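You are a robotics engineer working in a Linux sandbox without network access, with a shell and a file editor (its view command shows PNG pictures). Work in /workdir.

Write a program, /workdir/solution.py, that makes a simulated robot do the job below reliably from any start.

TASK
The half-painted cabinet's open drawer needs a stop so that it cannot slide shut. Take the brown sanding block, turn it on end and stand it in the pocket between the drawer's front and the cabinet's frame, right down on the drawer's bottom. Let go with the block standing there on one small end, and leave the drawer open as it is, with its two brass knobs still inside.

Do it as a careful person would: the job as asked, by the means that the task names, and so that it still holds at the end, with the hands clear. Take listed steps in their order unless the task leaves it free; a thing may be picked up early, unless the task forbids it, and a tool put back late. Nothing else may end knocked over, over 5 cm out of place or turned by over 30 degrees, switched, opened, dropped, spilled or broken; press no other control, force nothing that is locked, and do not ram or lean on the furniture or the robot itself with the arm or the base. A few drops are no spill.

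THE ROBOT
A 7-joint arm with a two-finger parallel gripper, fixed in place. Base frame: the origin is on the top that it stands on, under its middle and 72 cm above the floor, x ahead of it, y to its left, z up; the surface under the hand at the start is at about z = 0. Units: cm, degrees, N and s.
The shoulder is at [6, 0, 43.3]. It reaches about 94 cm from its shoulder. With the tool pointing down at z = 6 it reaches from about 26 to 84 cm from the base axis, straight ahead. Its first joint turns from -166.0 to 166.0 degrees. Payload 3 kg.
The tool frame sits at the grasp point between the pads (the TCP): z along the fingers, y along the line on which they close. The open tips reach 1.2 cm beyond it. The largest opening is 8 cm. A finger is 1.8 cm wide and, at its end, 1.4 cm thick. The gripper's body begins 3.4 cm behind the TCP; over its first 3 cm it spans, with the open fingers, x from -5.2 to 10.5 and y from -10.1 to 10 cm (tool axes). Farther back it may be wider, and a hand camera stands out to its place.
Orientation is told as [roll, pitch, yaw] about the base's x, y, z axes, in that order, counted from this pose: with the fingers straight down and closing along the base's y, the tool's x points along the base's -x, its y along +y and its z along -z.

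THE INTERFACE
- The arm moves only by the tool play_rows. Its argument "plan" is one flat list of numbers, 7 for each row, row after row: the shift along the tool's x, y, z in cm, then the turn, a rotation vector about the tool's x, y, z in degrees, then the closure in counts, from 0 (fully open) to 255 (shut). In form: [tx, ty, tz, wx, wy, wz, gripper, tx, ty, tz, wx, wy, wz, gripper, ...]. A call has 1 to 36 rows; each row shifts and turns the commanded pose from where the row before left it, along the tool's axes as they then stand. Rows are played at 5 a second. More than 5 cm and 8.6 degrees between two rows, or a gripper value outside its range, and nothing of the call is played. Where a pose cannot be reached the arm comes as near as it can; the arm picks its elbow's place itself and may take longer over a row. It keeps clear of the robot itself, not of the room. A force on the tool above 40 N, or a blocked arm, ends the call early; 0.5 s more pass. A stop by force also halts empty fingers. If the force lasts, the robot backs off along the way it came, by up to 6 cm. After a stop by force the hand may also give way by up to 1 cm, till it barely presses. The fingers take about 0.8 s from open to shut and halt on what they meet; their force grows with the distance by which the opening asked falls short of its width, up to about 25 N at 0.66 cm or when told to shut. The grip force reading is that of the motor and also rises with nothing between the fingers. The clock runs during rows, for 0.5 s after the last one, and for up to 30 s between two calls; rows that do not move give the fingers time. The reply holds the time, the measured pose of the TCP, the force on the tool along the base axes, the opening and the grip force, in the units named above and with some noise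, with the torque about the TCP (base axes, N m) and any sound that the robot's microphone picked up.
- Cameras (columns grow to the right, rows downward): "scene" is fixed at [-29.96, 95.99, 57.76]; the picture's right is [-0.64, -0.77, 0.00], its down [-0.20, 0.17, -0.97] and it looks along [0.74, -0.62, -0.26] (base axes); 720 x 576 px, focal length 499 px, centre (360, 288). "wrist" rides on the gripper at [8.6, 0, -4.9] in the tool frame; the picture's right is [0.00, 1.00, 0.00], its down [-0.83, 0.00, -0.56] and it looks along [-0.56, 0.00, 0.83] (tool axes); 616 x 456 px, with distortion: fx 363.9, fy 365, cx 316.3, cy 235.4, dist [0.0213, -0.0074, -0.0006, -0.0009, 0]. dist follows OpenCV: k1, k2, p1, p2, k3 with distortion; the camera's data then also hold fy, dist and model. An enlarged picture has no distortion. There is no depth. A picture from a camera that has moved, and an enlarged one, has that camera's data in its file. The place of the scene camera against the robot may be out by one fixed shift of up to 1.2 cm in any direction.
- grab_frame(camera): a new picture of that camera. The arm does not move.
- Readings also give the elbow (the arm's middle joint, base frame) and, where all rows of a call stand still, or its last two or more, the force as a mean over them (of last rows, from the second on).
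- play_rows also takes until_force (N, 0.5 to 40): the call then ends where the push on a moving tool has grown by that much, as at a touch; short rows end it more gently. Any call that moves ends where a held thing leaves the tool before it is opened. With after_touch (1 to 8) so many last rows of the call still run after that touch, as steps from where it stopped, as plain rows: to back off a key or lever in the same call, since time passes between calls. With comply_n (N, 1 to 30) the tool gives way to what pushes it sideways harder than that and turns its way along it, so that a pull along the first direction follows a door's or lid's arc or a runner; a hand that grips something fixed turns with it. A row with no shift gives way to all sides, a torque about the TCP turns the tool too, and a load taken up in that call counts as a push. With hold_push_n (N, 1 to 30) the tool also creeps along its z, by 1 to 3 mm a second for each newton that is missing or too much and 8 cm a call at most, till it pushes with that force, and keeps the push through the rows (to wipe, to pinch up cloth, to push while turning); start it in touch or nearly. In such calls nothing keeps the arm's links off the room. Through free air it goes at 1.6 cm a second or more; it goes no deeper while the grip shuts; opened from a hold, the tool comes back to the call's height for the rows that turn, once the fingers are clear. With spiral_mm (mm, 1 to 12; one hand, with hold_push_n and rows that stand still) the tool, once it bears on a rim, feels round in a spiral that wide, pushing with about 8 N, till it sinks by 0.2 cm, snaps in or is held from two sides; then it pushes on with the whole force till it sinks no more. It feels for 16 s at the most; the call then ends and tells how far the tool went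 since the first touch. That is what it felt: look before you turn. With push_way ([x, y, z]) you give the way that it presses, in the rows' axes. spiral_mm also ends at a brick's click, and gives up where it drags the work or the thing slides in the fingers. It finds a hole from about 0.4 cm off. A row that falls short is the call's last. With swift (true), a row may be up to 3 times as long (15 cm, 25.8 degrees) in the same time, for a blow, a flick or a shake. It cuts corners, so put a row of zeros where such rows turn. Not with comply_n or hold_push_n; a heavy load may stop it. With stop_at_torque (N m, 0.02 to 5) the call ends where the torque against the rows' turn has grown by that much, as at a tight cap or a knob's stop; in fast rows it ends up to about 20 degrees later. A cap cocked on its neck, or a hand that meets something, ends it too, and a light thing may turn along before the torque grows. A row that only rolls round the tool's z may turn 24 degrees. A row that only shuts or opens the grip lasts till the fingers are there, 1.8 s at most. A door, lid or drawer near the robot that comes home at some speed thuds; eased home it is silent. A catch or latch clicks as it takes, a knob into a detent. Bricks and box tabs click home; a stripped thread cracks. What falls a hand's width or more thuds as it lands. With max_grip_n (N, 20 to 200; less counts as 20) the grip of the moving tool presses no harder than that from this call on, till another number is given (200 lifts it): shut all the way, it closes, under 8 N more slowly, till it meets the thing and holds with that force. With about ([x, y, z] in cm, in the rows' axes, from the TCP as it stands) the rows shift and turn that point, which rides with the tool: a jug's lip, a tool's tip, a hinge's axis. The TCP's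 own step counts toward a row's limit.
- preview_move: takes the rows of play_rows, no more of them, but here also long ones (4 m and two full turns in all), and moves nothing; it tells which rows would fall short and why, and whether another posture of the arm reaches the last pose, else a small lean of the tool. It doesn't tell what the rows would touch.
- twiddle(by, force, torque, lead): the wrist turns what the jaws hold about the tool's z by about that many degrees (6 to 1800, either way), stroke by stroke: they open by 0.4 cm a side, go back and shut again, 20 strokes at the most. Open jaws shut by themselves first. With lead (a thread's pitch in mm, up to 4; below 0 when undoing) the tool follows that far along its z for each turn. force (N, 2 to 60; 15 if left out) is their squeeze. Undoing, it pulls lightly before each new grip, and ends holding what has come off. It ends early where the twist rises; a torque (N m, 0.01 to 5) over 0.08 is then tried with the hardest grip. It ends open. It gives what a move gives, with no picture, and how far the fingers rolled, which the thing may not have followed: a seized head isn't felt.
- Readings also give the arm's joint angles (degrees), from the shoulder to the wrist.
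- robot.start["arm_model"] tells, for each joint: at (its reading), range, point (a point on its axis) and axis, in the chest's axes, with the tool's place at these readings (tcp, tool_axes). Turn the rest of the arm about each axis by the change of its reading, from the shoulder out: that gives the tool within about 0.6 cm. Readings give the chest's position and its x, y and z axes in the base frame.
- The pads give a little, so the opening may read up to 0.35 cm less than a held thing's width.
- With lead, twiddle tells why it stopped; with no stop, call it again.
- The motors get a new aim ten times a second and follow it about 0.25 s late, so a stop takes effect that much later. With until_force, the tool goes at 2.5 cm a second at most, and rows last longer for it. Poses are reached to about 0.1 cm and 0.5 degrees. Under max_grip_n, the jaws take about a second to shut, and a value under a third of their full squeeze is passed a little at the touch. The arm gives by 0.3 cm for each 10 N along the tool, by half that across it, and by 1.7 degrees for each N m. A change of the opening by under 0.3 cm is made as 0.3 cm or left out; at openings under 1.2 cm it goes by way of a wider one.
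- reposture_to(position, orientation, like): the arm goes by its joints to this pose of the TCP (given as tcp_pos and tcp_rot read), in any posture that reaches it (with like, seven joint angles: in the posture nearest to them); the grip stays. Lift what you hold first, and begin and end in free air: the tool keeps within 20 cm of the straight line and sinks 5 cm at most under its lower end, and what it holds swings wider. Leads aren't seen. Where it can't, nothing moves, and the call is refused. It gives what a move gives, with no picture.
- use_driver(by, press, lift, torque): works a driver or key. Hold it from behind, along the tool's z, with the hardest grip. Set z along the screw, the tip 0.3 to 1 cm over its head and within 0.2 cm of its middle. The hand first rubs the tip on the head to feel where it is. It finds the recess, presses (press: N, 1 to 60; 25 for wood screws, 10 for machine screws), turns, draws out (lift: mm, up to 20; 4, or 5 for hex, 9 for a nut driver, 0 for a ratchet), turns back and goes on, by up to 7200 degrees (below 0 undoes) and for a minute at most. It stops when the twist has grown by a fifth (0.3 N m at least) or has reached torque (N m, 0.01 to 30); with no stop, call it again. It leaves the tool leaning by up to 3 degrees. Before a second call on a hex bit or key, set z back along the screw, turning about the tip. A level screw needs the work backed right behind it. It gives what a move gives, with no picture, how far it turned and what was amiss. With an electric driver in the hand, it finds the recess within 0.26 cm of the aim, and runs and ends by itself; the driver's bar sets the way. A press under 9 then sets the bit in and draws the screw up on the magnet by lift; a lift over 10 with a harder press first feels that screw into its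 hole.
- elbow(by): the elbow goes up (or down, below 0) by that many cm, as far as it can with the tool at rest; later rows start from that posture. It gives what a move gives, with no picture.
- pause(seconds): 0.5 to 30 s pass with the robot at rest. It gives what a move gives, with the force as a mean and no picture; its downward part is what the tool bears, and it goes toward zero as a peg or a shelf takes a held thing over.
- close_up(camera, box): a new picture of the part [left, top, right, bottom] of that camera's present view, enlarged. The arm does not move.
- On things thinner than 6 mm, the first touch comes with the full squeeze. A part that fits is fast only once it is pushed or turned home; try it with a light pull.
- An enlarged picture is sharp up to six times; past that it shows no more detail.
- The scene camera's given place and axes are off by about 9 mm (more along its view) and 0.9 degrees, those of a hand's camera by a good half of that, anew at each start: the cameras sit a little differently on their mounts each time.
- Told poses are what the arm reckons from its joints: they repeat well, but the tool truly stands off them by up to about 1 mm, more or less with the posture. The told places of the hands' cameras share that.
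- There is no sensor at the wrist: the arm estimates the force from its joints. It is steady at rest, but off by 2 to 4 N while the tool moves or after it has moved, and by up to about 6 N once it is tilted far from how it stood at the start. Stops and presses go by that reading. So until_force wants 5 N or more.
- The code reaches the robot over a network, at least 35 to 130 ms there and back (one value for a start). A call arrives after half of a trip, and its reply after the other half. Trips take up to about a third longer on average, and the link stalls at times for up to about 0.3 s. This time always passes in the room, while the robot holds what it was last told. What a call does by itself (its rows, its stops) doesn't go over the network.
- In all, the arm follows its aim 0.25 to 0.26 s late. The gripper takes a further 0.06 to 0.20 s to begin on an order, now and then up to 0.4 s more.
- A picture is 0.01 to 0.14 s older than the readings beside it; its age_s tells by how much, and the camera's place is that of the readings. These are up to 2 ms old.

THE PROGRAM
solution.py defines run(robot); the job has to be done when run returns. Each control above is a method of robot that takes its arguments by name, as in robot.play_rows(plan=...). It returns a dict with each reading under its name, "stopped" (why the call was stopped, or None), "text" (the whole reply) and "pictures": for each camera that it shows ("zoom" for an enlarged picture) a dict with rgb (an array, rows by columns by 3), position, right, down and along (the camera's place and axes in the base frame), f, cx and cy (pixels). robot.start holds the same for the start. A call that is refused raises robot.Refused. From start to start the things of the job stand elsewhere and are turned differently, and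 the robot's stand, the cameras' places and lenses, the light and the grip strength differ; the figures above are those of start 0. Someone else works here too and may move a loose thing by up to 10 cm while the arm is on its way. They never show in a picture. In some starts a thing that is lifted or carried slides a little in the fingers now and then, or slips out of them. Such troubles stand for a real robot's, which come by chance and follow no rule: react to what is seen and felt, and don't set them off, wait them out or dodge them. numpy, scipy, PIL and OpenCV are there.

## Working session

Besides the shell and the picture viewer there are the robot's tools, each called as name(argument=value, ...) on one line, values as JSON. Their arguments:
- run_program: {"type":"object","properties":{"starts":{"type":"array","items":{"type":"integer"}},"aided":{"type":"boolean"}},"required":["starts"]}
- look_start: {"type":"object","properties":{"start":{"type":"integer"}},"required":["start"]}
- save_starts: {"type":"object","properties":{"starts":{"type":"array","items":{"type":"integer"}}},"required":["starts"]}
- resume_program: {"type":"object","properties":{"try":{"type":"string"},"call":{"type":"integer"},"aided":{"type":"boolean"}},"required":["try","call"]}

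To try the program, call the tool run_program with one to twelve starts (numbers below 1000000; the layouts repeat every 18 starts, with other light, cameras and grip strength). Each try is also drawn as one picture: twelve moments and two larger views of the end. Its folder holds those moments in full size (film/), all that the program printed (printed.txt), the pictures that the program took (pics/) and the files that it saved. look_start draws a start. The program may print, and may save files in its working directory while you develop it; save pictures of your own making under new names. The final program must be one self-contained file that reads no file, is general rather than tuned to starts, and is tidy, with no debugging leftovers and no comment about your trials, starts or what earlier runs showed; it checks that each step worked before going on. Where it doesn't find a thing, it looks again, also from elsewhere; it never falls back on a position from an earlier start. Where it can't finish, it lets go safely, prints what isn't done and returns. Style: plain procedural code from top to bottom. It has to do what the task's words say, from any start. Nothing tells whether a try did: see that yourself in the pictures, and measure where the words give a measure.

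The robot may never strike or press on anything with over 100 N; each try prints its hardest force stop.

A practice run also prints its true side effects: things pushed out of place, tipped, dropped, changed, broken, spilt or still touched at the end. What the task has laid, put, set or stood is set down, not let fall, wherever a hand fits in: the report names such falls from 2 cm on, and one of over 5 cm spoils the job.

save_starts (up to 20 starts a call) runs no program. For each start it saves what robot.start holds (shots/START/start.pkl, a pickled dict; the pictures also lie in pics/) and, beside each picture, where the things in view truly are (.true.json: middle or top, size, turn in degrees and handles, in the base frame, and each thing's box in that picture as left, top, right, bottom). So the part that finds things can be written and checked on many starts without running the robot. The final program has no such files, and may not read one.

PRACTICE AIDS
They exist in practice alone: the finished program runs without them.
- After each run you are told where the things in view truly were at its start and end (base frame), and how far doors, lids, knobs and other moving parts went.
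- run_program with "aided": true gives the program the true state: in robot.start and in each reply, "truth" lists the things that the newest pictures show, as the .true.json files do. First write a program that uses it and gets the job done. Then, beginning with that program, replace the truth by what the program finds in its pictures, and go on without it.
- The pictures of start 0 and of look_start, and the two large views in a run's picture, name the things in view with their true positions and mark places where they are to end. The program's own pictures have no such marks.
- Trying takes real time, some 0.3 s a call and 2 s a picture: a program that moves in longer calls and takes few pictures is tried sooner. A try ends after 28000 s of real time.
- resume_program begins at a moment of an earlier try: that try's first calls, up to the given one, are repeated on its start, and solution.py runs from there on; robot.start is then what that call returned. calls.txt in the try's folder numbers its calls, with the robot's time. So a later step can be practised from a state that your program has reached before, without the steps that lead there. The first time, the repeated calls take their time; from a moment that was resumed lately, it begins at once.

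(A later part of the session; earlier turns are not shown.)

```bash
            stopped, touched = None, bool(glide(robot, world, raised(tool, -0.9), 0.1, until_force=5))
        if stopped:
            raise Trouble(f"the block was stopped on its way down ({stopped})")
        check_hold(robot, world)
        block = world["tool"] @ world["held"]
        if touched and abs(block[2, 3] - stand[2, 3]) < 0.45 and lean(block[:3, 0]) < 3:
            return
    raise Trouble("the block does not come to stand")


def let_go(robot, world, height):
    """Open the fingers and lift the hand; gives the block's pose as it then shows, or None."""
    block = world["tool"] @ world["held"]
    set_grip(robot, world, OPEN)
    world["held"] = None
    rise(robot, world, height)
    view = look(robot, world)
    return view, follow_block(view, world["marks"], block)


def stand_on_bench(robot, world):
    """Turn the held block on end and stand it on the bench, where it can be taken from above."""
    stands, ranked = bench_plans(world, world["held"], world["home"])
    index, _ = go_to_best(robot, world, ranked, "a spot to stand the block on")
    check_hold(robot, world)
    lower_onto(robot, world, stands[index])
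    view, _ = let_go(robot, world, OVER_BENCH)
    if not sight_block(world, view) or abs(world["block"][2, 0]) < 0.9:
        raise Trouble("the block did not stay on end on the bench")


def stand_in_drawer(robot, world, stands, ranked):
    """Carry the block over the pocket, stand it on the drawer's bottom and see that it stays so."""
    index, _ = go_to_best(robot, world, ranked, "the pocket")
    knobs = find_knobs(world, check_hold(robot, world))
    log('knobs',np.round(knobs,1).tolist()) #DBG
    world["knobs"] = knobs if len(knobs) > 1 else knobs + world["knobs"]
    if knob_gap(world, stands[index]) < 0.8:
        raise Trouble("a knob lies where the block was to stand")
    lower_onto(robot, world, stands[index])
    world["in_drawer"] = True
    _, block = let_go(robot, world, OVER_BENCH)
    if block is None:
        return False
    x, y, z = within(world["cabinet"], block[:3, 3])
    log('final',round(x,2),round(y,2),round(z,2),lean(block[:3,0]).round(1)) #DBG
    return (lean(block[:3, 0]) < 5 and abs(z - DRAWER_BOTTOM - BLOCK[0] / 2) < 0.7
            and DRAWER_FRONT - world["drawer_out"] < x < 0 and abs(y) < 13)


def recover(robot, world):
    """After a trouble: open fingers that hold nothing, and bring the hand up into free air."""
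    note(world, robot.pause(seconds=1))
    if world["held"] is not None and world["opening"] < world["width"] - 0.8:
        world["held"] = None
    if world["held"] is None:
        world["surveyed"] = False
        if world["grip"] != OPEN:
            set_grip(robot, world, OPEN)
            world["block"] = None
    for _ in range(4):
        room = clearance(world, world["posture"][None], world["held"])[0]
        higher, freedom = solve_postures(world["arm"], raised(world["tool"], 3)[None], world["posture"][None], 15)
        if room > 2.5 or not freedom[0] or clearance(world, higher, at_work=True)[0] < min(room, 0.3):
            break
        glide(robot, world, raised(world["tool"], 3), 0.5, until_force=12)


def run(robot):
    start = robot.start
    arm = {name: np.array(values, float) for name, values in start["arm_model"].items()}
    world = {"arm": {**arm, "chest": np.array(start["chest position"], float)}, "grip": OPEN,
             "mount": np.zeros(6), "spots": [], "block": None, "held": None, "surveyed": False, "in_drawer": False,
             "cabinet": None, "drawer_view": None, "drawer_out": DRAWER_TRAVEL}
    note(world, start)
    world["camera"] = np.linalg.inv(world["tool"]) @ make_view(start["pictures"]["wrist"])["pose"]
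    set_heights(world, np.full(cell_places().shape[:2], UNSEEN_HEIGHT))
    done = False
    for _ in range(16):
        try:
            if world["drawer_view"] is None:
                find_cabinet(robot, world)
            if world["held"] is None:
                if world["block"] is None:
                    find_block(robot, world)
                if not world["surveyed"]:
                    survey(robot, world)
                    import pickle; pickle.dump({k:v for k,v in world.items() if k not in('clutter','spots','drawer_view')},open('world.pkl','wb')) #DBG
                take_block(robot, world)
            check_hold(robot, world)
            stands, ranked = drawer_plans(world, world["held"])
            if ranked:
                done = stand_in_drawer(robot, world, stands, ranked)
            else:
                stand_on_bench(robot, world)
        except (Trouble, robot.Refused) as trouble:
            print(f"Trying again: {trouble}.")
            log('TROUBLE',trouble) #DBG
            recover(robot, world)
        if world["in_drawer"]:
            break
    print("Done." if done else "Not done.")
_run=run #DBG
def run(robot): #DBG
    np.set_printoptions(suppress=True,linewidth=200); LOG.clear() #DBG
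    try: _run(robot) #DBG
    finally: open('log.txt','w').write('\n'.join(LOG)) #DBG
E
python3 - <<'E'
s=open('/workdir/dev/p0.py').read()
s=s.replace('''    """A step did not work."""
''','''    """A step did not work."""


class NoWay(Trouble):
    """The arm cannot get there without touching something; it has not moved."""
''').replace("DOWN = np.diag","KNOB_RADIUS = 1.35\nOPEN, SHUT = 0, 255\nOVER_BENCH, OVER_DRAWER = 7.5, 11.5\n\nDOWN = np.diag")
open('/workdir/dev/p0.py','w').write(s)
s=open('/workdir/dev/p3.py').read()
s=s.replace('raise Trouble(f"there is no clear way','raise NoWay(f"there is no clear way')
open('/workdir/dev/p3.py','w').write(s)
s=open('/workdir/dev/p2.py').read()
s=s.replace("def cells(points):",'''def cell_places():
    middles = np.arange(-REACH, REACH, CELL) + CELL / 2
    return np.stack(np.meshgrid(middles, middles, indexing="ij"), -1)


def cells(points):''')
open('/workdir/dev/p2.py','w').write(s)
s=open('/workdir/dev/p1.py').read()
s=s.replace('(np.moveaxis(np.indices(world["heights"].shape), 0, -1) + 0.5) * CELL - REACH','cell_places()')
open('/workdir/dev/p1.py','w').write(s)
E
cat p0.py p1.py p2.py p3.py > S.py; rm p0.py p1.py p2.py p3.py pd.py; cp S.py ../solution.py; python3 -c "import S"
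```

```text
(no output)
```

run_program(starts=[0], aided=true)

```text
start 0: the program ran to its end; ended at 248 s after 173 calls; force stops 0; side effects: none; picture: runs/006_start0/film.png
truly, at the start (base frame, cm): sanding block middle [37.3, 63.5, 1.5], turned -136.0 degrees; drawer top [46.5, 35.2, 42.4], turned -90.0 degrees; wet paint brush middle [54.6, 22.7, 53.7], turned 91.0 degrees; spare brass knob middle [45.0, 25.0, 43.7], turned -90.0 degrees; cabinet drawer middle [45.7, 35.2, 45.1], slid to 13.0 (shut 0.0, open 13.0); brass drop pull middle [36.0, 35.1, 44.4], turned to 0.0 degrees (shut 0.0, open 150.0); spare brass knob middle [45.0, 46.0, 43.7], turned -90.0 degrees
truly, at the end (base frame, cm): sanding block middle [37.3, 63.5, 1.5], turned -136.0 degrees; brass drop pull middle [36.0, 35.1, 44.4], turned to 0.0 degrees (shut 0.0, open 150.0); cabinet drawer middle [45.7, 35.2, 45.1], slid to 13.0 (shut 0.0, open 13.0)
truly, parts that move: cabinet drawer slides from 0 (shut) to 130 (open) mm: 130 at the start, 130 to 130 on the way, 130 at the end; brass drop pull turns from 0 (shut) to 150 (open) degrees: 0 at the start, 0 to 0 on the way, 0 at the end; mirror door turns from 0 (shut) to 120 (open) degrees: 0 at the start, 0 to 0 on the way, 0 at the end
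Trying again: there is no clear way to a grip on the block.
Trying again: there is no clear way to a grip on the block.
Trying again: there is no clear way to a grip on the block.
Trying again: there is no clear way to a grip on the block.
Trying again: there is no clear way to a grip on the block.
Trying again: there is no clear way to a grip on the block.
Trying again: there is no clear way to a grip on the block.
Trying again: there is no clear way to a grip on the block.
Trying again: there is no clear way to a grip on the block.
Trying again: there is no clear way to a grip on the block.
Trying again: there is no clear way to a grip on the block.
Trying again: there is no clear way to a grip on the block.
Trying again: there is no clear way to a grip on the block.
Trying again: there is no clear way to a grip on the block.
Trying again: there is no clear way to a grip on the block.
Trying again: there is no clear way to a grip on the block.
Not done.
```

```bash
cd /workdir && wc dev/S.py && sed -n 1,420p dev/S.py
```

```text
 1171  7211 60788 dev/S.py
"""Stand the sanding block on end in the cabinet's open drawer.

The block is taken with a slanted grip, stood on a clear spot of the bench, taken again
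from above and lowered into the drawer. Units are cm, degrees and N; poses are 4 x 4 matrices.
"""
import itertools

import cv2
import numpy as np
from scipy import ndimage
from scipy.optimize import least_squares, minimize
from scipy.sparse.csgraph import dijkstra
from scipy.spatial import cKDTree
from scipy.spatial.transform import Rotation

# The block's axes are its length, width and thickness.
BLOCK = np.array([11.0, 6.2, 3.0])
BLOCK_ROUNDING = 0.2

# The cabinet's frame lies on the bench under the middle of its front: x to the back, y to the left.
HALF_WIDTH, HALF_INNER, DEPTH, TOP = 18.85, 16.7, 19.0, 51.8
SIDE_CREST = [(0, 43), (0, 52.6), (3.4, 53), (5.4, 53.8), (7, 55.7), (8.8, 58.4), (10.6, 59.5), (12.5, 59.5),
              (12.8, 62.1), (14.3, 65.2), (16, 67.1), (19, 68.1), (19, TOP)]
SIDE_FOOT = [(19, 0), (15, 0), (14.3, 3.2), (12.2, 4.6), (6.8, 4.6), (4.7, 3.2), (4, 0), (0, 0)]
RAILS = [(9.8, 56.2), (15.8, 63.7)]
DRAWER_TRAVEL, DRAWER_FRONT = 13.0, 1.9
DRAWER_UNDER, DRAWER_BOTTOM, DRAWER_RIM = 41.6, 42.4, 50.4
WOOD, TEAL, WOOD_OR_TEAL, MIRROR = 1, 2, 3, 4

KNOB_RADIUS = 1.35
OPEN, SHUT = 0, 255
OVER_BENCH, OVER_DRAWER = 7.5, 11.5

DOWN = np.diag([-1.0, 1.0, -1.0])
UP = np.array([0.0, 0.0, 1.0])
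CORNERS = np.array(list(itertools.product((-0.5, 0.5), repeat=3)))


LOG=[] #DBG
def log(*a): LOG.append(' '.join(str(x) for x in a)) #DBG
class Trouble(Exception):
    """A step did not work."""


class NoWay(Trouble):
    """The arm cannot get there without touching something; it has not moved."""


# ---------------------------------------------------------------- geometry

def turn(axes, angles):
    return Rotation.from_euler(axes, angles, degrees=True).as_matrix()


def pose(position=(0, 0, 0), rotation=np.eye(3)):
    matrix = np.eye(4)
    matrix[:3, :3], matrix[:3, 3] = rotation, position
    return matrix


def apply(matrix, points):
    return np.asarray(points, float) @ matrix[:3, :3].T + matrix[:3, 3]


def within(matrix, points):
    return (np.asarray(points, float) - matrix[:3, 3]) @ matrix[:3, :3]


def nudge(values):
    """The pose of a shift and a rotation vector, given as six numbers."""
    return pose(values[:3], Rotation.from_rotvec(values[3:6], degrees=True).as_matrix())


def raised(matrix, height):
    return pose(height * UP) @ matrix


def difference(a, b):
    """How far two poses are apart, in cm and in degrees."""
    return (np.linalg.norm(a[:3, 3] - b[:3, 3]),
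            np.degrees(Rotation.from_matrix(a[:3, :3].T @ b[:3, :3]).magnitude()))


def heading(vector):
    return np.degrees(np.arctan2(vector[1], vector[0]))


def wrapped(angle, period=360):
    return (angle + period / 2) % period - period / 2


def lean(vector):
    """The angle of a unit vector from straight down."""
    return np.degrees(np.arccos(np.clip(-vector[2], -1, 1)))


def box_distance(points, low, high):
    beyond = np.maximum(np.asarray(low) - points, points - np.asarray(high))
    return np.linalg.norm(np.maximum(beyond, 0), axis=-1) + np.minimum(beyond.max(-1), 0)


# ---------------------------------------------------------------- pictures

def make_view(picture):
    """A picture with its camera's pose, its lens and its colours balanced on the grey surroundings."""
    rgb = cv2.GaussianBlur(np.asarray(picture["rgb"], np.float32), (0, 0), 0.7)
    high, low = rgb.max(2), rgb.min(2)
    grey = rgb[(high - low < 0.22 * high) & (low > 50) & (high < 250)]
    if len(grey) > 200:
        rgb = rgb / np.median(grey / grey.mean(1, keepdims=True), axis=0)
    hue, saturation, value = cv2.split(cv2.cvtColor(rgb / 255, cv2.COLOR_RGB2HSV))
    axes = Rotation.from_matrix(np.column_stack([picture["right"], picture["down"], picture["along"]])).as_matrix()
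    return {"pose": pose(picture["position"], axes), "rgb": rgb, "grey": rgb.mean(2),
            "hue": hue, "saturation": saturation, "value": value,
            "focal": np.array([picture["f"], picture.get("fy", picture["f"])]),
            "centre": np.array([picture["cx"], picture["cy"]]) - 0.5,
            "dist": np.asarray(picture.get("dist", np.zeros(5)), float),
            "fingers": np.zeros(hue.shape, bool)}


def project(view, points):
    local = within(view["pose"], points)
    depth = np.maximum(local[..., 2], 0.5)
    x, y = local[..., 0] / depth, local[..., 1] / depth
    k1, k2, p1, p2, k3 = view["dist"]
    r2 = np.minimum(x * x + y * y, 1.5)
    gain = 1 + r2 * (k1 + r2 * (k2 + r2 * k3)) + 2 * (p1 * np.clip(y, -1, 1) + p2 * np.clip(x, -1, 1))
    return np.stack([x * gain + p2 * r2, y * gain + p1 * r2], -1) * view["focal"] + view["centre"]


def rays(view, pixels):
    """The directions, in the base frame, in which these pixels look."""
    flat = (np.asarray(pixels, float).reshape(-1, 1, 2) - view["centre"]) / view["focal"]
    flat = cv2.undistortPoints(flat, np.eye(3), view["dist"])[:, 0]
    return np.column_stack([flat, np.ones(len(flat))]) @ view["pose"][:3, :3].T


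def on_level(view, pixels, height):
    origin, way = view["pose"][:3, 3], rays(view, pixels)
    return origin + way * ((height - origin[2]) / np.minimum(way[:, 2:], -1e-3))


def sample(image, pixels, outside=0.0):
    return ndimage.map_coordinates(image, [pixels[..., 1], pixels[..., 0]], np.float32, order=1, cval=outside)


def fill(canvas, pixels, label):
    cv2.fillPoly(canvas, [np.round(np.clip(pixels, -3e4, 3e4) * 16).astype(np.int32)], label, shift=4)


def hull_mask(view, points):
    canvas = np.zeros(view["grey"].shape, np.uint8)
    fill(canvas, cv2.convexHull(project(view, points).astype(np.float32))[:, 0], 1)
    return canvas > 0


def grown(mask, pixels):
    return cv2.dilate(mask.astype(np.uint8), cv2.getStructuringElement(cv2.MORPH_ELLIPSE, (2 * pixels + 1,) * 2)) > 0


def coloured(view, hues, saturations):
    return ((view["hue"] > hues[0]) & (view["hue"] < hues[1]) & (view["value"] > 0.08)
            & (view["saturation"] > saturations[0]) & (view["saturation"] < saturations[1]))


# ---------------------------------------------------------------- finding the cabinet

def box_faces(low, high, label, front=None, top=None):
    faces = []
    for axis, side in itertools.product(range(3), (0, 1)):
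        picks = np.roll([[side, 0, 0], [side, 0, 1], [side, 1, 1], [side, 1, 0]], axis, axis=1)
        special = {(0, 0): front, (2, 1): top}.get((axis, side))
        faces.append((np.where(picks, high, low).astype(float), np.eye(3)[axis] * (2 * side - 1), special or label))
    return faces


def side_faces(sign):
    inner, outer = sign * HALF_INNER, sign * HALF_WIDTH
    outline = SIDE_CREST + SIDE_FOOT
    faces = [([(x, inner, z) for x, z in outline], (0, -sign, 0), WOOD),
             ([(x, inner, z) for x, z in SIDE_CREST], (0, -sign, 0), TEAL)]
    for index, ((x0, z0), (x1, z1)) in enumerate(zip(outline, outline[1:] + outline[:1])):
        faces.append(([(x0, inner, z0), (x1, inner, z1), (x1, outer, z1), (x0, outer, z0)], (z0 - z1, 0, x1 - x0),
                      TEAL if index < len(SIDE_CREST) - 2 else WOOD_OR_TEAL))
    return faces + [([(x, outer, z) for x, z in outline], (0, sign, 0), WOOD)]


def cabinet_faces(eye, drawer_out):
    """The faces of the cabinet that look toward an eye in its frame, as (corners, label) from far to near."""
    body = box_faces((0, -HALF_INNER, 8), (DEPTH, HALF_INNER, TOP), WOOD, top=TEAL)
    body.append(([(0, -12, 14.3), (0, 12, 14.3), (0, 12, 35.5), (0, -12, 35.5)], (-1, 0, 0), MIRROR))
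    for x, z in RAILS:
        body += box_faces((x - 0.9, -HALF_INNER, z - 0.9), (x + 0.9, HALF_INNER, z + 0.9), TEAL)
    drawer = box_faces((DRAWER_FRONT - drawer_out, -16.3, DRAWER_UNDER), (0, 16.3, DRAWER_RIM - 0.4), WOOD)
    drawer += box_faces((-drawer_out, -16.6, DRAWER_UNDER), (DRAWER_FRONT - drawer_out, 16.6, DRAWER_RIM), WOOD,
                        front=WOOD_OR_TEAL)
    near = 1 if eye[1] > 0 else -1
    faces = side_faces(-near) + (body + side_faces(near) if abs(eye[1]) > HALF_INNER else side_faces(near) + body)
    faces = faces + drawer if eye[0] < 0 else drawer + faces
    return [(corners, label) for corners, normal, label in faces if np.dot(eye - corners[0], normal) > 0]


def draw_cabinet(view, cabinet, drawer_out, step=1):
    faces = cabinet_faces(within(cabinet, view["pose"][:3, 3]), drawer_out)
    pixels = project(view, apply(cabinet, np.concatenate([corners for corners, _ in faces]))) / step
    canvas = np.zeros(view["grey"][::step, ::step].shape, np.uint8)
    for corners, label in faces:
        fill(canvas, pixels[:len(corners)], label)
        pixels = pixels[len(corners):]
    return canvas


def cabinet_colours(view):
    return coloured(view, (12, 48), (0.24, 0.9)), coloured(view, (165, 205), (0.25, 1.1))


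def fit_cabinet(view, guess, reach, step):
    """Refine (x, y, yaw) or (x, y, yaw, drawer's travel); also gives the score and the share of agreeing pixels."""
    wood, teal = (mask[::step, ::step] for mask in cabinet_colours(view))
    seen = ~view["fingers"][::step, ::step]
    votes = seen * np.stack([0 * wood, 2.0 * wood + 0.7 * teal - 1, 0.7 * wood + 2.5 * teal - 1,
                             2.0 * (wood | teal) - 1, 0 * wood])

    def drawn(values):
        cabinet = pose((values[0], values[1], 0), turn("z", values[2]))
        return draw_cabinet(view, cabinet, values[3] if len(values) > 3 else DRAWER_TRAVEL, step)

    def cost(values):
        return -np.take_along_axis(votes, drawn(values)[None], 0).sum()

    simplex = guess + np.vstack([np.zeros(len(guess)), np.diag([1, 1, 2, 0.5][:len(guess)]) * reach])
    best = minimize(cost, guess, method="Nelder-Mead",
                    options={"initial_simplex": simplex, "xatol": 0.04 * reach, "fatol": 5, "maxfev": 200})
    covered = np.isin(drawn(best.x), (WOOD, TEAL, WOOD_OR_TEAL)) & seen
    return best.x, -best.fun, (covered & (wood | teal)).sum() / max(covered.sum(), 0.02 * covered.size)


def search_cabinet(view):
    """The cabinet's (x, y, yaw) from a picture that shows most of it, or None."""
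    wood, teal = (cv2.GaussianBlur(mask.astype(np.float32), (0, 0), 6) for mask in cabinet_colours(view))
    wood_points = [(x, y, z) for x in (2, 17) for y in (-17, 17) for z in (8, 20, 32, 44)]
    wood_points += [(-10, y, 46) for y in (-14, 14)]
    teal_points = [(x, y, z) for x, z in RAILS + [(2, TOP)] for y in (-16, 0, 16)]
    places = np.array([(x, y, 0) for x in range(-100, 101, 4) for y in range(-100, 101, 4) if 30 < np.hypot(x, y) < 105])
    guesses = []
    for yaw in range(0, 360, 15):
        facing = places[places @ turn("z", yaw)[:, 0] > 10]
        score = sum(np.sqrt(sample(mask, project(view, facing[:, None] + points @ turn("z", yaw).T), 0.1)).sum(1)
                    for mask, points in ((wood, np.array(wood_points)), (teal, np.array(teal_points))))
        guesses.append((score.max(), *facing[score.argmax(), :2], yaw))
    fits = [fit_cabinet(view, np.array(guess[1:], float), 5, 4) for guess in sorted(guesses, reverse=True)[:8]]
    found, _, share = fit_cabinet(view, max(fits, key=lambda fit: fit[1])[0], 2, 2)
    return found if share > 0.6 else None


# ---------------------------------------------------------------- finding the block

def resting(face, x, y, yaw, level=0.0):
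    """The block's pose with its axis number `face` upright."""
    return pose((x, y, level + BLOCK[face] / 2), turn("z", yaw) @ np.roll(np.eye(3), face + 1, axis=1))


def cork_mask(view):
    mask = coloured(view, (22, 42), (0.3, 0.68)).astype(np.uint8)
    return cv2.morphologyEx(mask, cv2.MORPH_OPEN, np.ones((3, 3), np.uint8)) > 0


def block_candidates(view, hidden):
    """Places that explain a brown patch of the picture, the likeliest first, as (overlap, (face, x, y, yaw))."""
    patches, _ = ndimage.label(cork_mask(view) & ~hidden)
    found = []
    for number, (rows, columns) in enumerate(ndimage.find_objects(patches), 1):
        pixels = np.argwhere(patches[rows, columns] == number)[:, ::-1] + (columns.start, rows.start)
        middle = on_level(view, pixels.mean(0), 2)[0]
        scale = view["focal"][0] / within(view["pose"], middle)[2]
        if np.hypot(*middle[:2]) > 105 or not 10 < len(pixels) / scale ** 2 < 250:
            continue
        low = np.maximum(pixels.min(0) - int(8 * scale), 0)
        high = pixels.max(0) + int(8 * scale)
        step = max(1, int(scale / 5))
        window = np.s_[low[1]:high[1]:step, low[0]:high[0]:step]
        patch, weight = patches[window] == number, np.where(hidden[window], 0.3, 1.0)

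        def mismatch(values, face):
            outline = project(view, apply(resting(face, *values), CORNERS * (BLOCK - 0.1)))
            outline = cv2.convexHull(((outline - low) / step).astype(np.float32))[:, 0]
            canvas = np.zeros(patch.shape, np.uint8)
            fill(canvas, outline, 1)
            cut_off = 0.3 * max(cv2.contourArea(outline) - float(canvas.sum()), 0)
            return 1 - (patch & (canvas > 0)).sum() / (weight[patch | (canvas > 0)].sum() + cut_off)

        fits = []
        for face in range(3):
            x, y, _ = on_level(view, pixels.mean(0), BLOCK[face] / 2)[0]
            guess = min((np.array([x, y, yaw]) for yaw in range(0, 180, 12)), key=lambda values: mismatch(values, face))
            simplex = guess + np.vstack([np.zeros(3), np.diag([1, 1, 8])])
            fit = minimize(mismatch, guess, (face,), "Nelder-Mead",
                           options={"initial_simplex": simplex, "xatol": 0.1, "maxfev": 100})
            fits.append((1 - fit.fun, (face, *fit.x)))
        found.append(max(fits, key=lambda fit: fit[0]))
    return sorted(found, key=lambda fit: -fit[0])


def outline_pixels(view, block, points, normals):
    placed = apply(block, points)
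    return project(view, placed) + normals * BLOCK_ROUNDING * view["focal"][0] / within(view["pose"], placed)[:, 2:]


def block_edges(view, hidden, block, reach):
    """Edges near the block's expected outline, as (points of the block, normals, pixels), and how many were sought."""
    core = CORNERS * (BLOCK - 2 * BLOCK_ROUNDING)
    corners = project(view, apply(block, core))
    ring = cv2.convexHull(corners.astype(np.float32), returnPoints=False)[:, 0]
    points, normals = [], []
    for a, b in zip(ring, np.roll(ring, -1)):
        along = corners[b] - corners[a]
        length = np.linalg.norm(along)
        for share in np.linspace(0.1, 0.9, min(1 + int(length / 4), 20)):
            points.append(core[a] + share * (core[b] - core[a]))
            normals.append(np.array([along[1], -along[0]]) / length)
    points, normals = np.array(points), np.array(normals)
    offsets = np.arange(-reach, reach, 0.5)[:, None] * normals[:, None]
    probes = outline_pixels(view, block, points, normals)[:, None] + offsets
    brown = np.clip((view["rgb"][..., 0] - view["rgb"][..., 2]) / (view["grey"] + 10), 0, 0.6)
    drop = -ndimage.gaussian_filter1d(sample(brown, probes), 2, axis=1, order=1)
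    pixels = probes[np.arange(len(points)), drop.argmax(1)]
    in_sight = sample(hidden.astype(np.float32), probes, 1.0).max(1) < 0.5
    found = in_sight & (drop.max(1) > 0.025)
    return (points[found], normals[found], pixels[found]), in_sight.sum()


def edge_errors(view, block, edges):
    points, normals, pixels = edges
    return ((outline_pixels(view, block, points, normals) - pixels) * normals).sum(1)


def speckle(view, hidden, block):
    """How speckled the picture is where the block should be: cork is, plain wood is not."""
    inside = hull_mask(view, apply(block, CORNERS * (BLOCK - 1.2))) & ~hidden
    grain = cv2.cornerMinEigenVal(np.log(view["grey"] + 12).astype(np.float32), 5)
    return np.sqrt(max(np.median(grain[inside]), 0)) if inside.any() else 0.0


def refine_block(view, hidden, place):
    """Fit (face, x, y, yaw) to the block's edges; gives it with the edges, or None where no block is there."""
    face, *values = place
    scale = view["focal"][0] / max(within(view["pose"], resting(*place)[:3, 3])[2], 8)
    for reach in (1.2, 0.6, 0.35):
        edges, sought = block_edges(view, hidden, resting(face, *values), 3 + reach * scale)
        if len(edges[0]) < 20:
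            return None
        fit = least_squares(lambda trial: edge_errors(view, resting(face, *trial), edges), values,
                            loss="cauchy", f_scale=0.3 * reach * scale, x_scale=(1, 1, 10))
        values = fit.x
    close = np.abs(fit.fun) < 1 + 0.2 * scale
    log('refine',face,np.round(values,2),close.sum(),sought,round(speckle(view, hidden, resting(face, *values)),3)) #DBG
    if close.sum() < 0.55 * sought or speckle(view, hidden, resting(face, *values)) < 0.019:
        return None
    return (face, *values), tuple(part[close] for part in edges)


def corrected(world, view):
    """A wrist view with the camera where it truly sits, and with the fingers marked."""
    view = {**view, "pose": view["told"] @ nudge(world["mount"])}
    finger = np.array([(x, view["opening"] / 2 + y, z) for x in (-1.1, 1.1)
                       for y, z in ((0, 1.2), (1.4, 1.2), (0, -0.9), (1, -3.4), (2.8, -3.4), (2.8, -2.2))])
    fingers = hull_mask(view, apply(view["tool"], finger)) | hull_mask(view, apply(view["tool"], finger * (1, -1, 1)))
    return {**view, "fingers": grown(fingers, 12 if mount_known(world) else 50)}


def hidden_part(world, view):
    cabinet = draw_cabinet(view, world["cabinet"], world["drawer_out"]) > 0
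    return grown(cabinet, 8) | view["fingers"]


def mount_known(world):
    """Whether the block, at one place, was seen from sides different enough to tell how the camera sits."""
    return any(difference(spot["sights"][0][0]["told"], view["told"])[1] > 50
               for spot in world["spots"] for view, _ in spot["sights"])


def adjust(spots, mount):
    """Fit the camera's mount and the block's places to all sights; also gives the worst sight's error in pixels."""
    def errors(values):
        return [edge_errors({**view, "pose": view["told"] @ nudge(values)}, resting(spot["place"][0], *place), edges)
                for spot, place in zip(spots, values[6:].reshape(-1, 3)) for view, edges in spot["sights"]]

    values = np.concatenate([mount] + [spot["place"][1:] for spot in spots])
    values = least_squares(lambda trial: np.concatenate(errors(trial) + [trial[:3] / 0.4, trial[3:6] / 0.25]), values,
                           loss="soft_l1").x
    spots = [{**spot, "place": (spot["place"][0], *place)} for spot, place in zip(spots, values[6:].reshape(-1, 3))]
    return spots, values[:6], max(np.abs(error).mean() for error in errors(values))


def sight_block(world, view):
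    """Look for the block on the bench in a wrist view, and learn its place and the camera's mount from it."""
    hidden = hidden_part(world, view)
    last = world["spots"][-1] if world["block"] is not None and world["spots"] else None
    guesses = [place for overlap, place in block_candidates(view, hidden)[:3] if overlap > 0.45]
    for face, x, y, yaw in guesses + ([last["place"]] if last else []):
        if last:
            yaw = last["place"][3] + wrapped(yaw - last["place"][3], 180)
        found = refine_block(view, hidden, (face, x, y, yaw))
        if found:
            break
    else:
        world["block"] = None
        return False
    place, edges = found
    readings = [world["spots"] + [{"place": place, "sights": [(view, edges)]}]]
    if last and np.less(difference(resting(*place), resting(*last["place"])), (3, 4)).all():
        readings.insert(0, world["spots"][:-1] + [{**last, "sights": last["sights"] + [(view, edges)]}])
    for spots in readings:
        spots, mount, error = adjust(spots, world["mount"])
        log('adjust',len(spots),np.round(spots[-1]['place'],2),mount.round(2),round(error,2)) #DBG
        if error < 1.2:
            break
    world.update(spots=spots, mount=mount, block=resting(*spots[-1]["place"]))
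    return True
```

```bash
cd /workdir && ls runs runs/006_start0 && cut -c1-260 runs/006_start0/log.txt | head -90
```

```text
runs:
002_start0
005_start0
005_start1
005_start6
005_start9
006_start0

runs/006_start0:
calls.txt
film
film.png
log.txt
pics
printed.txt
solution.py
world.pkl
   @ 0.0 [42.65, 21.86, 71.55] [0.0, 0.0, 0.0] [0.0, 0.0, 0.0] 7.99 0.1 None []
go the drawer 133 14 [np.float64(6.0), np.float64(7.0)] 2
   @ 2.7 [40.25, 33.81, 75.99] [0.2, 4.1, -0.8] [-0.4, -0.4, 1.2] 7.99 0.1 None []
travel [ 43.  -0.   0.  68.   3. 115.  45.] dev 5.6 elbow [[0.1 0.1]] room [14.]
   @ 3.7 [40.25, 33.8, 76.0] [0.2, 4.2, -0.8] [-0.3, -0.7, 1.4] 7.99 0.0 None ['mean force: [-0.36, -0.58, 1.42]']
TRUTH [37.3, 63.5, 1.5] -136.0 0 [0.0, 3.0]
cabinet [51.32 35.13 -0.57 12.81] 0.91
knobs [[-7.1, 10.3], [-7.1, -10.4]]
patch 0.91 [ 2.  36.  62.7 42.7] 0.055
patch 0.61 [  1.  -17.3  21.2  10. ] 0.008
patch 0.48 [  2.   23.2 -19.2 105.1] 0.009
go a view of the bench 193 20 [np.float64(6.0), np.float64(7.0)] 3
   @ 8.0 [41.96, 51.54, 70.3] [-16.9, 2.5, 97.6] [-1.1, 1.8, 1.6] 7.99 0.0 None []
travel [ 62.  13.  -2.  64. -14.  94. -40.] dev 7.2 elbow [[0.5 0.2]] room [12.6]
   @ 9.5 [31.93, 65.03, 41.48] [0.1, 24.4, 149.9] [-0.3, 1.2, 0.1] 7.99 0.0 None []
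travel [ 79.  33.  -6.  75. -20.  79. -71.] dev 1.2 elbow [[0.2 0.1]] room [6.]
   @ 10.5 [31.95, 65.02, 41.48] [0.0, 24.3, 150.2] [0.8, 0.6, 0.6] 7.99 0.0 None ['mean force: [0.5, 0.94, 0.22]']
TRUTH [37.3, 63.5, 1.5] -136.0 0 [0.0, 3.0]
refine 2 [38.25 63.38 43.26] 64 64 0.059
adjust 1 [ 2.   38.26 63.39 43.33] [ 0.    0.03 -0.17 -0.   -0.02 -0.  ] 0.35
go a view of the block 62 30 [np.float64(6.0), np.float64(6.447492327436247)] 3
   @ 13.1 [24.52, 67.92, 51.51] [-11.6, -4.2, 91.2] [-0.3, -0.1, -0.5] 7.99 0.1 None []
travel [ 78.  23.  -0.  77. -10.  73. -11.] dev 2.2 elbow [[0.3 0.2]] room [10.1]
   @ 16.0 [25.98, 61.92, 47.21] [0.1, 4.1, -10.0] [0.1, 0.5, 1.3] 7.99 0.0 None []
travel [70. 18.  1. 89.  4. 74. 80.] dev 2.0 elbow [[0.2 0.1]] room [8.6]
   @ 17.0 [25.98, 61.92, 47.21] [0.1, 4.1, -9.9] [0.1, 0.6, 1.1] 7.99 0.1 None ['mean force: [0.11, 0.61, 1.14]']
TRUTH [37.3, 63.5, 1.5] -136.0 0 [0.0, 3.0]
   @ 18.6 [27.15, 68.9, 47.17] [0.0, 4.0, -9.9] [0.4, -0.6, 1.1] 7.99 0.2 None []
travel [71. 33.  2. 65.  3. 83. 81.] dev 1.5 elbow [[0.2 0.1]] room [11.]
   @ 19.7 [27.16, 68.88, 47.2] [0.1, 4.1, -9.9] [0.1, -0.4, 1.1] 7.99 0.1 None ['mean force: [0.01, -0.29, 1.25]']
TRUTH [37.3, 63.5, 1.5] -136.0 0 [0.0, 3.0]
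   @ 21.0 [20.59, 66.46, 47.25] [0.1, 4.0, -9.9] [0.3, -0.5, 0.6] 7.99 0.2 None []
travel [74. 23.  3. 81.  3. 76. 86.] dev 1.1 elbow [[0.2 0.1]] room [11.]
   @ 22.1 [20.63, 66.47, 47.24] [0.1, 4.1, -9.9] [0.6, -0.5, 0.5] 7.99 0.2 None ['mean force: [0.55, -0.43, 0.44]']
TRUTH [37.3, 63.5, 1.5] -136.0 0 [0.0, 3.0]
refine 2 [36.26 63.32 43.45] 60 60 0.055
adjust 1 [ 2.   37.27 63.53 43.29] [ 0.26  0.86 -0.28 -0.15  0.13  0.03] 0.39
refine 2 [37.23 63.56 43.54] 60 60 0.053
adjust 1 [ 2.   37.26 63.54 43.49] [ 0.26  0.89 -0.36 -0.15  0.15 -0.13] 0.41
refine 2 [37.26 63.5  43.51] 56 56 0.052
adjust 1 [ 2.   37.26 63.54 43.58] [ 0.2   0.9  -0.43 -0.15  0.24 -0.19] 0.43
cabinet [52.27 35.27 -0.23 13.  ] 0.92
knobs [[-7.1, 10.8], [-7.2, -10.4]]
onward {}
TROUBLE there is no clear way to a grip on the block
   @ 28.1 [20.63, 66.47, 47.24] [0.1, 4.1, -9.9] [0.6, -0.4, 0.5] 7.99 0.1 None ['mean force: [0.62, -0.45, 0.44]']
go a view of the block 71 25 [np.float64(6.0), np.float64(4.5902337494288155)] 2
   @ 30.2 [32.14, 62.45, 48.57] [0.0, 14.0, -29.7] [0.6, -0.6, 0.7] 7.99 0.0 None []
travel [60. 21.  4. 82. 13. 76. 90.] dev 0.5 elbow [[0.  0.2]] room [6.4]
   @ 31.2 [32.16, 62.44, 48.59] [0.0, 14.1, -29.8] [0.5, -0.6, 0.6] 7.99 0.1 None ['mean force: [0.57, -0.65, 0.61]']
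TRUTH [37.3, 63.5, 1.5] -136.0 0 [0.0, 3.0]
   @ 33.7 [35.8, 68.44, 48.58] [0.0, 14.1, -29.8] [0.3, 0.6, 0.7] 7.99 0.1 None []
travel [60. 40.  4. 52. 12. 87. 93.] dev 0.6 elbow [[0.1 0. ]] room [8.7]
   @ 34.7 [35.79, 68.44, 48.59] [0.0, 14.1, -29.8] [0.3, 0.7, 0.7] 7.99 0.1 None ['mean force: [0.28, 0.65, 0.71]']
TRUTH [37.3, 63.5, 1.5] -136.0 0 [0.0, 3.0]
   @ 36.0 [28.79, 68.35, 48.59] [0.0, 14.0, -29.8] [0.1, 1.2, 0.3] 7.99 0.0 None []
travel [65. 31.  5. 68. 12. 79. 96.] dev 0.8 elbow [[0.1 0.1]] room [12.9]
   @ 37.1 [28.78, 68.35, 48.59] [0.0, 14.1, -29.8] [0.2, 1.0, 0.4] 7.99 0.0 None ['mean force: [0.14, 0.99, 0.31]']
TRUTH [37.3, 63.5, 1.5] -136.0 0 [0.0, 3.0]
refine 2 [37.26 63.56 43.42] 59 59 0.055
adjust 1 [ 2.   37.27 63.54 43.51] [ 0.18  0.8  -0.4  -0.25  0.25 -0.16] 0.41
refine 2 [37.27 63.56 43.54] 58 58 0.055
adjust 1 [ 2.   37.28 63.54 43.53] [ 0.13  0.71 -0.4  -0.35  0.31 -0.18] 0.41
refine 2 [37.31 63.51 43.72] 57 57 0.053
adjust 1 [ 2.   37.27 63.54 43.59] [ 0.15  0.81 -0.37 -0.23  0.29 -0.22] 0.41
cabinet [52.22 35.19  0.01 13.01] 0.92
knobs [[-7.1, 10.8], [-7.2, -10.3]]
onward {(5, 0): inf, (15, 0): inf}
TROUBLE there is no clear way to a grip on the block
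   @ 43.3 [28.78, 68.35, 48.59] [0.0, 14.1, -29.8] [0.1, 1.0, 0.2] 7.99 0.0 None ['mean force: [0.23, 1.02, 0.28]']
go a view of the block 71 25 [np.float64(6.0), np.float64(4.581650950155268)] 2
   @ 44.8 [32.27, 62.29, 48.6] [0.0, 14.1, -29.8] [0.3, 1.1, 0.2] 7.99 0.0 None []
travel [60. 21.  4. 82. 13. 76. 90.] dev 0.9 elbow [[0.1 0.1]] room [6.3]
   @ 45.9 [32.25, 62.32, 48.6] [0.0, 14.1, -29.8] [0.4, 1.1, 0.1] 7.99 0.0 None ['mean force: [0.27, 1.06, 0.18]']
TRUTH [37.3, 63.5, 1.5] -136.0 0 [0.0, 3.0]
   @ 47.6 [35.77, 68.44, 48.56] [0.0, 14.0, -29.7] [1.2, 1.2, 1.1] 7.99 0.0 None []
travel [60. 40.  4. 52. 12. 87. 93.] dev 1.0 elbow [[0.1 0. ]] room [8.7]
   @ 48.6 [35.77, 68.43, 48.55] [0.0, 14.1, -29.8] [1.4, 1.1, 1.2] 7.99 0.1 None ['mean force: [1.37, 1.03, 1.22]']
TRUTH [37.3, 63.5, 1.5] -136.0 0 [0.0, 3.0]
   @ 49.9 [28.77, 68.36, 48.58] [0.0, 14.0, -29.8] [1.1, 0.8, 0.6] 7.99 0.0 None []
travel [65. 31.  5. 68. 12. 79. 96.] dev 1.3 elbow [[0.2 0.1]] room [13.]
   @ 51.0 [28.8, 68.35, 48.57] [0.0, 14.1, -29.8] [1.1, 0.8, 0.4] 7.99 0.3 None ['mean force: [1.08, 0.77, 0.38]']
TRUTH [37.3, 63.5, 1.5] -136.0 0 [0.0, 3.0]
refine 2 [37.27 63.54 43.47] 59 59 0.054
adjust 1 [ 2.   37.27 63.54 43.57] [ 0.17  0.75 -0.37 -0.3   0.27 -0.22] 0.4
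refine 2 [37.23 63.53 43.63] 58 58 0.055
adjust 1 [ 2.   37.27 63.54 43.62] [ 0.18  0.76 -0.34 -0.28  0.27 -0.26] 0.39
refine 2 [37.28 63.54 43.96] 58 58 0.053
adjust 1 [ 2.   37.27 63.54 43.64] [ 0.17  0.77 -0.35 -0.27  0.28 -0.25] 0.4
cabinet [52.25 35.2  -0.03 12.98] 0.92
```

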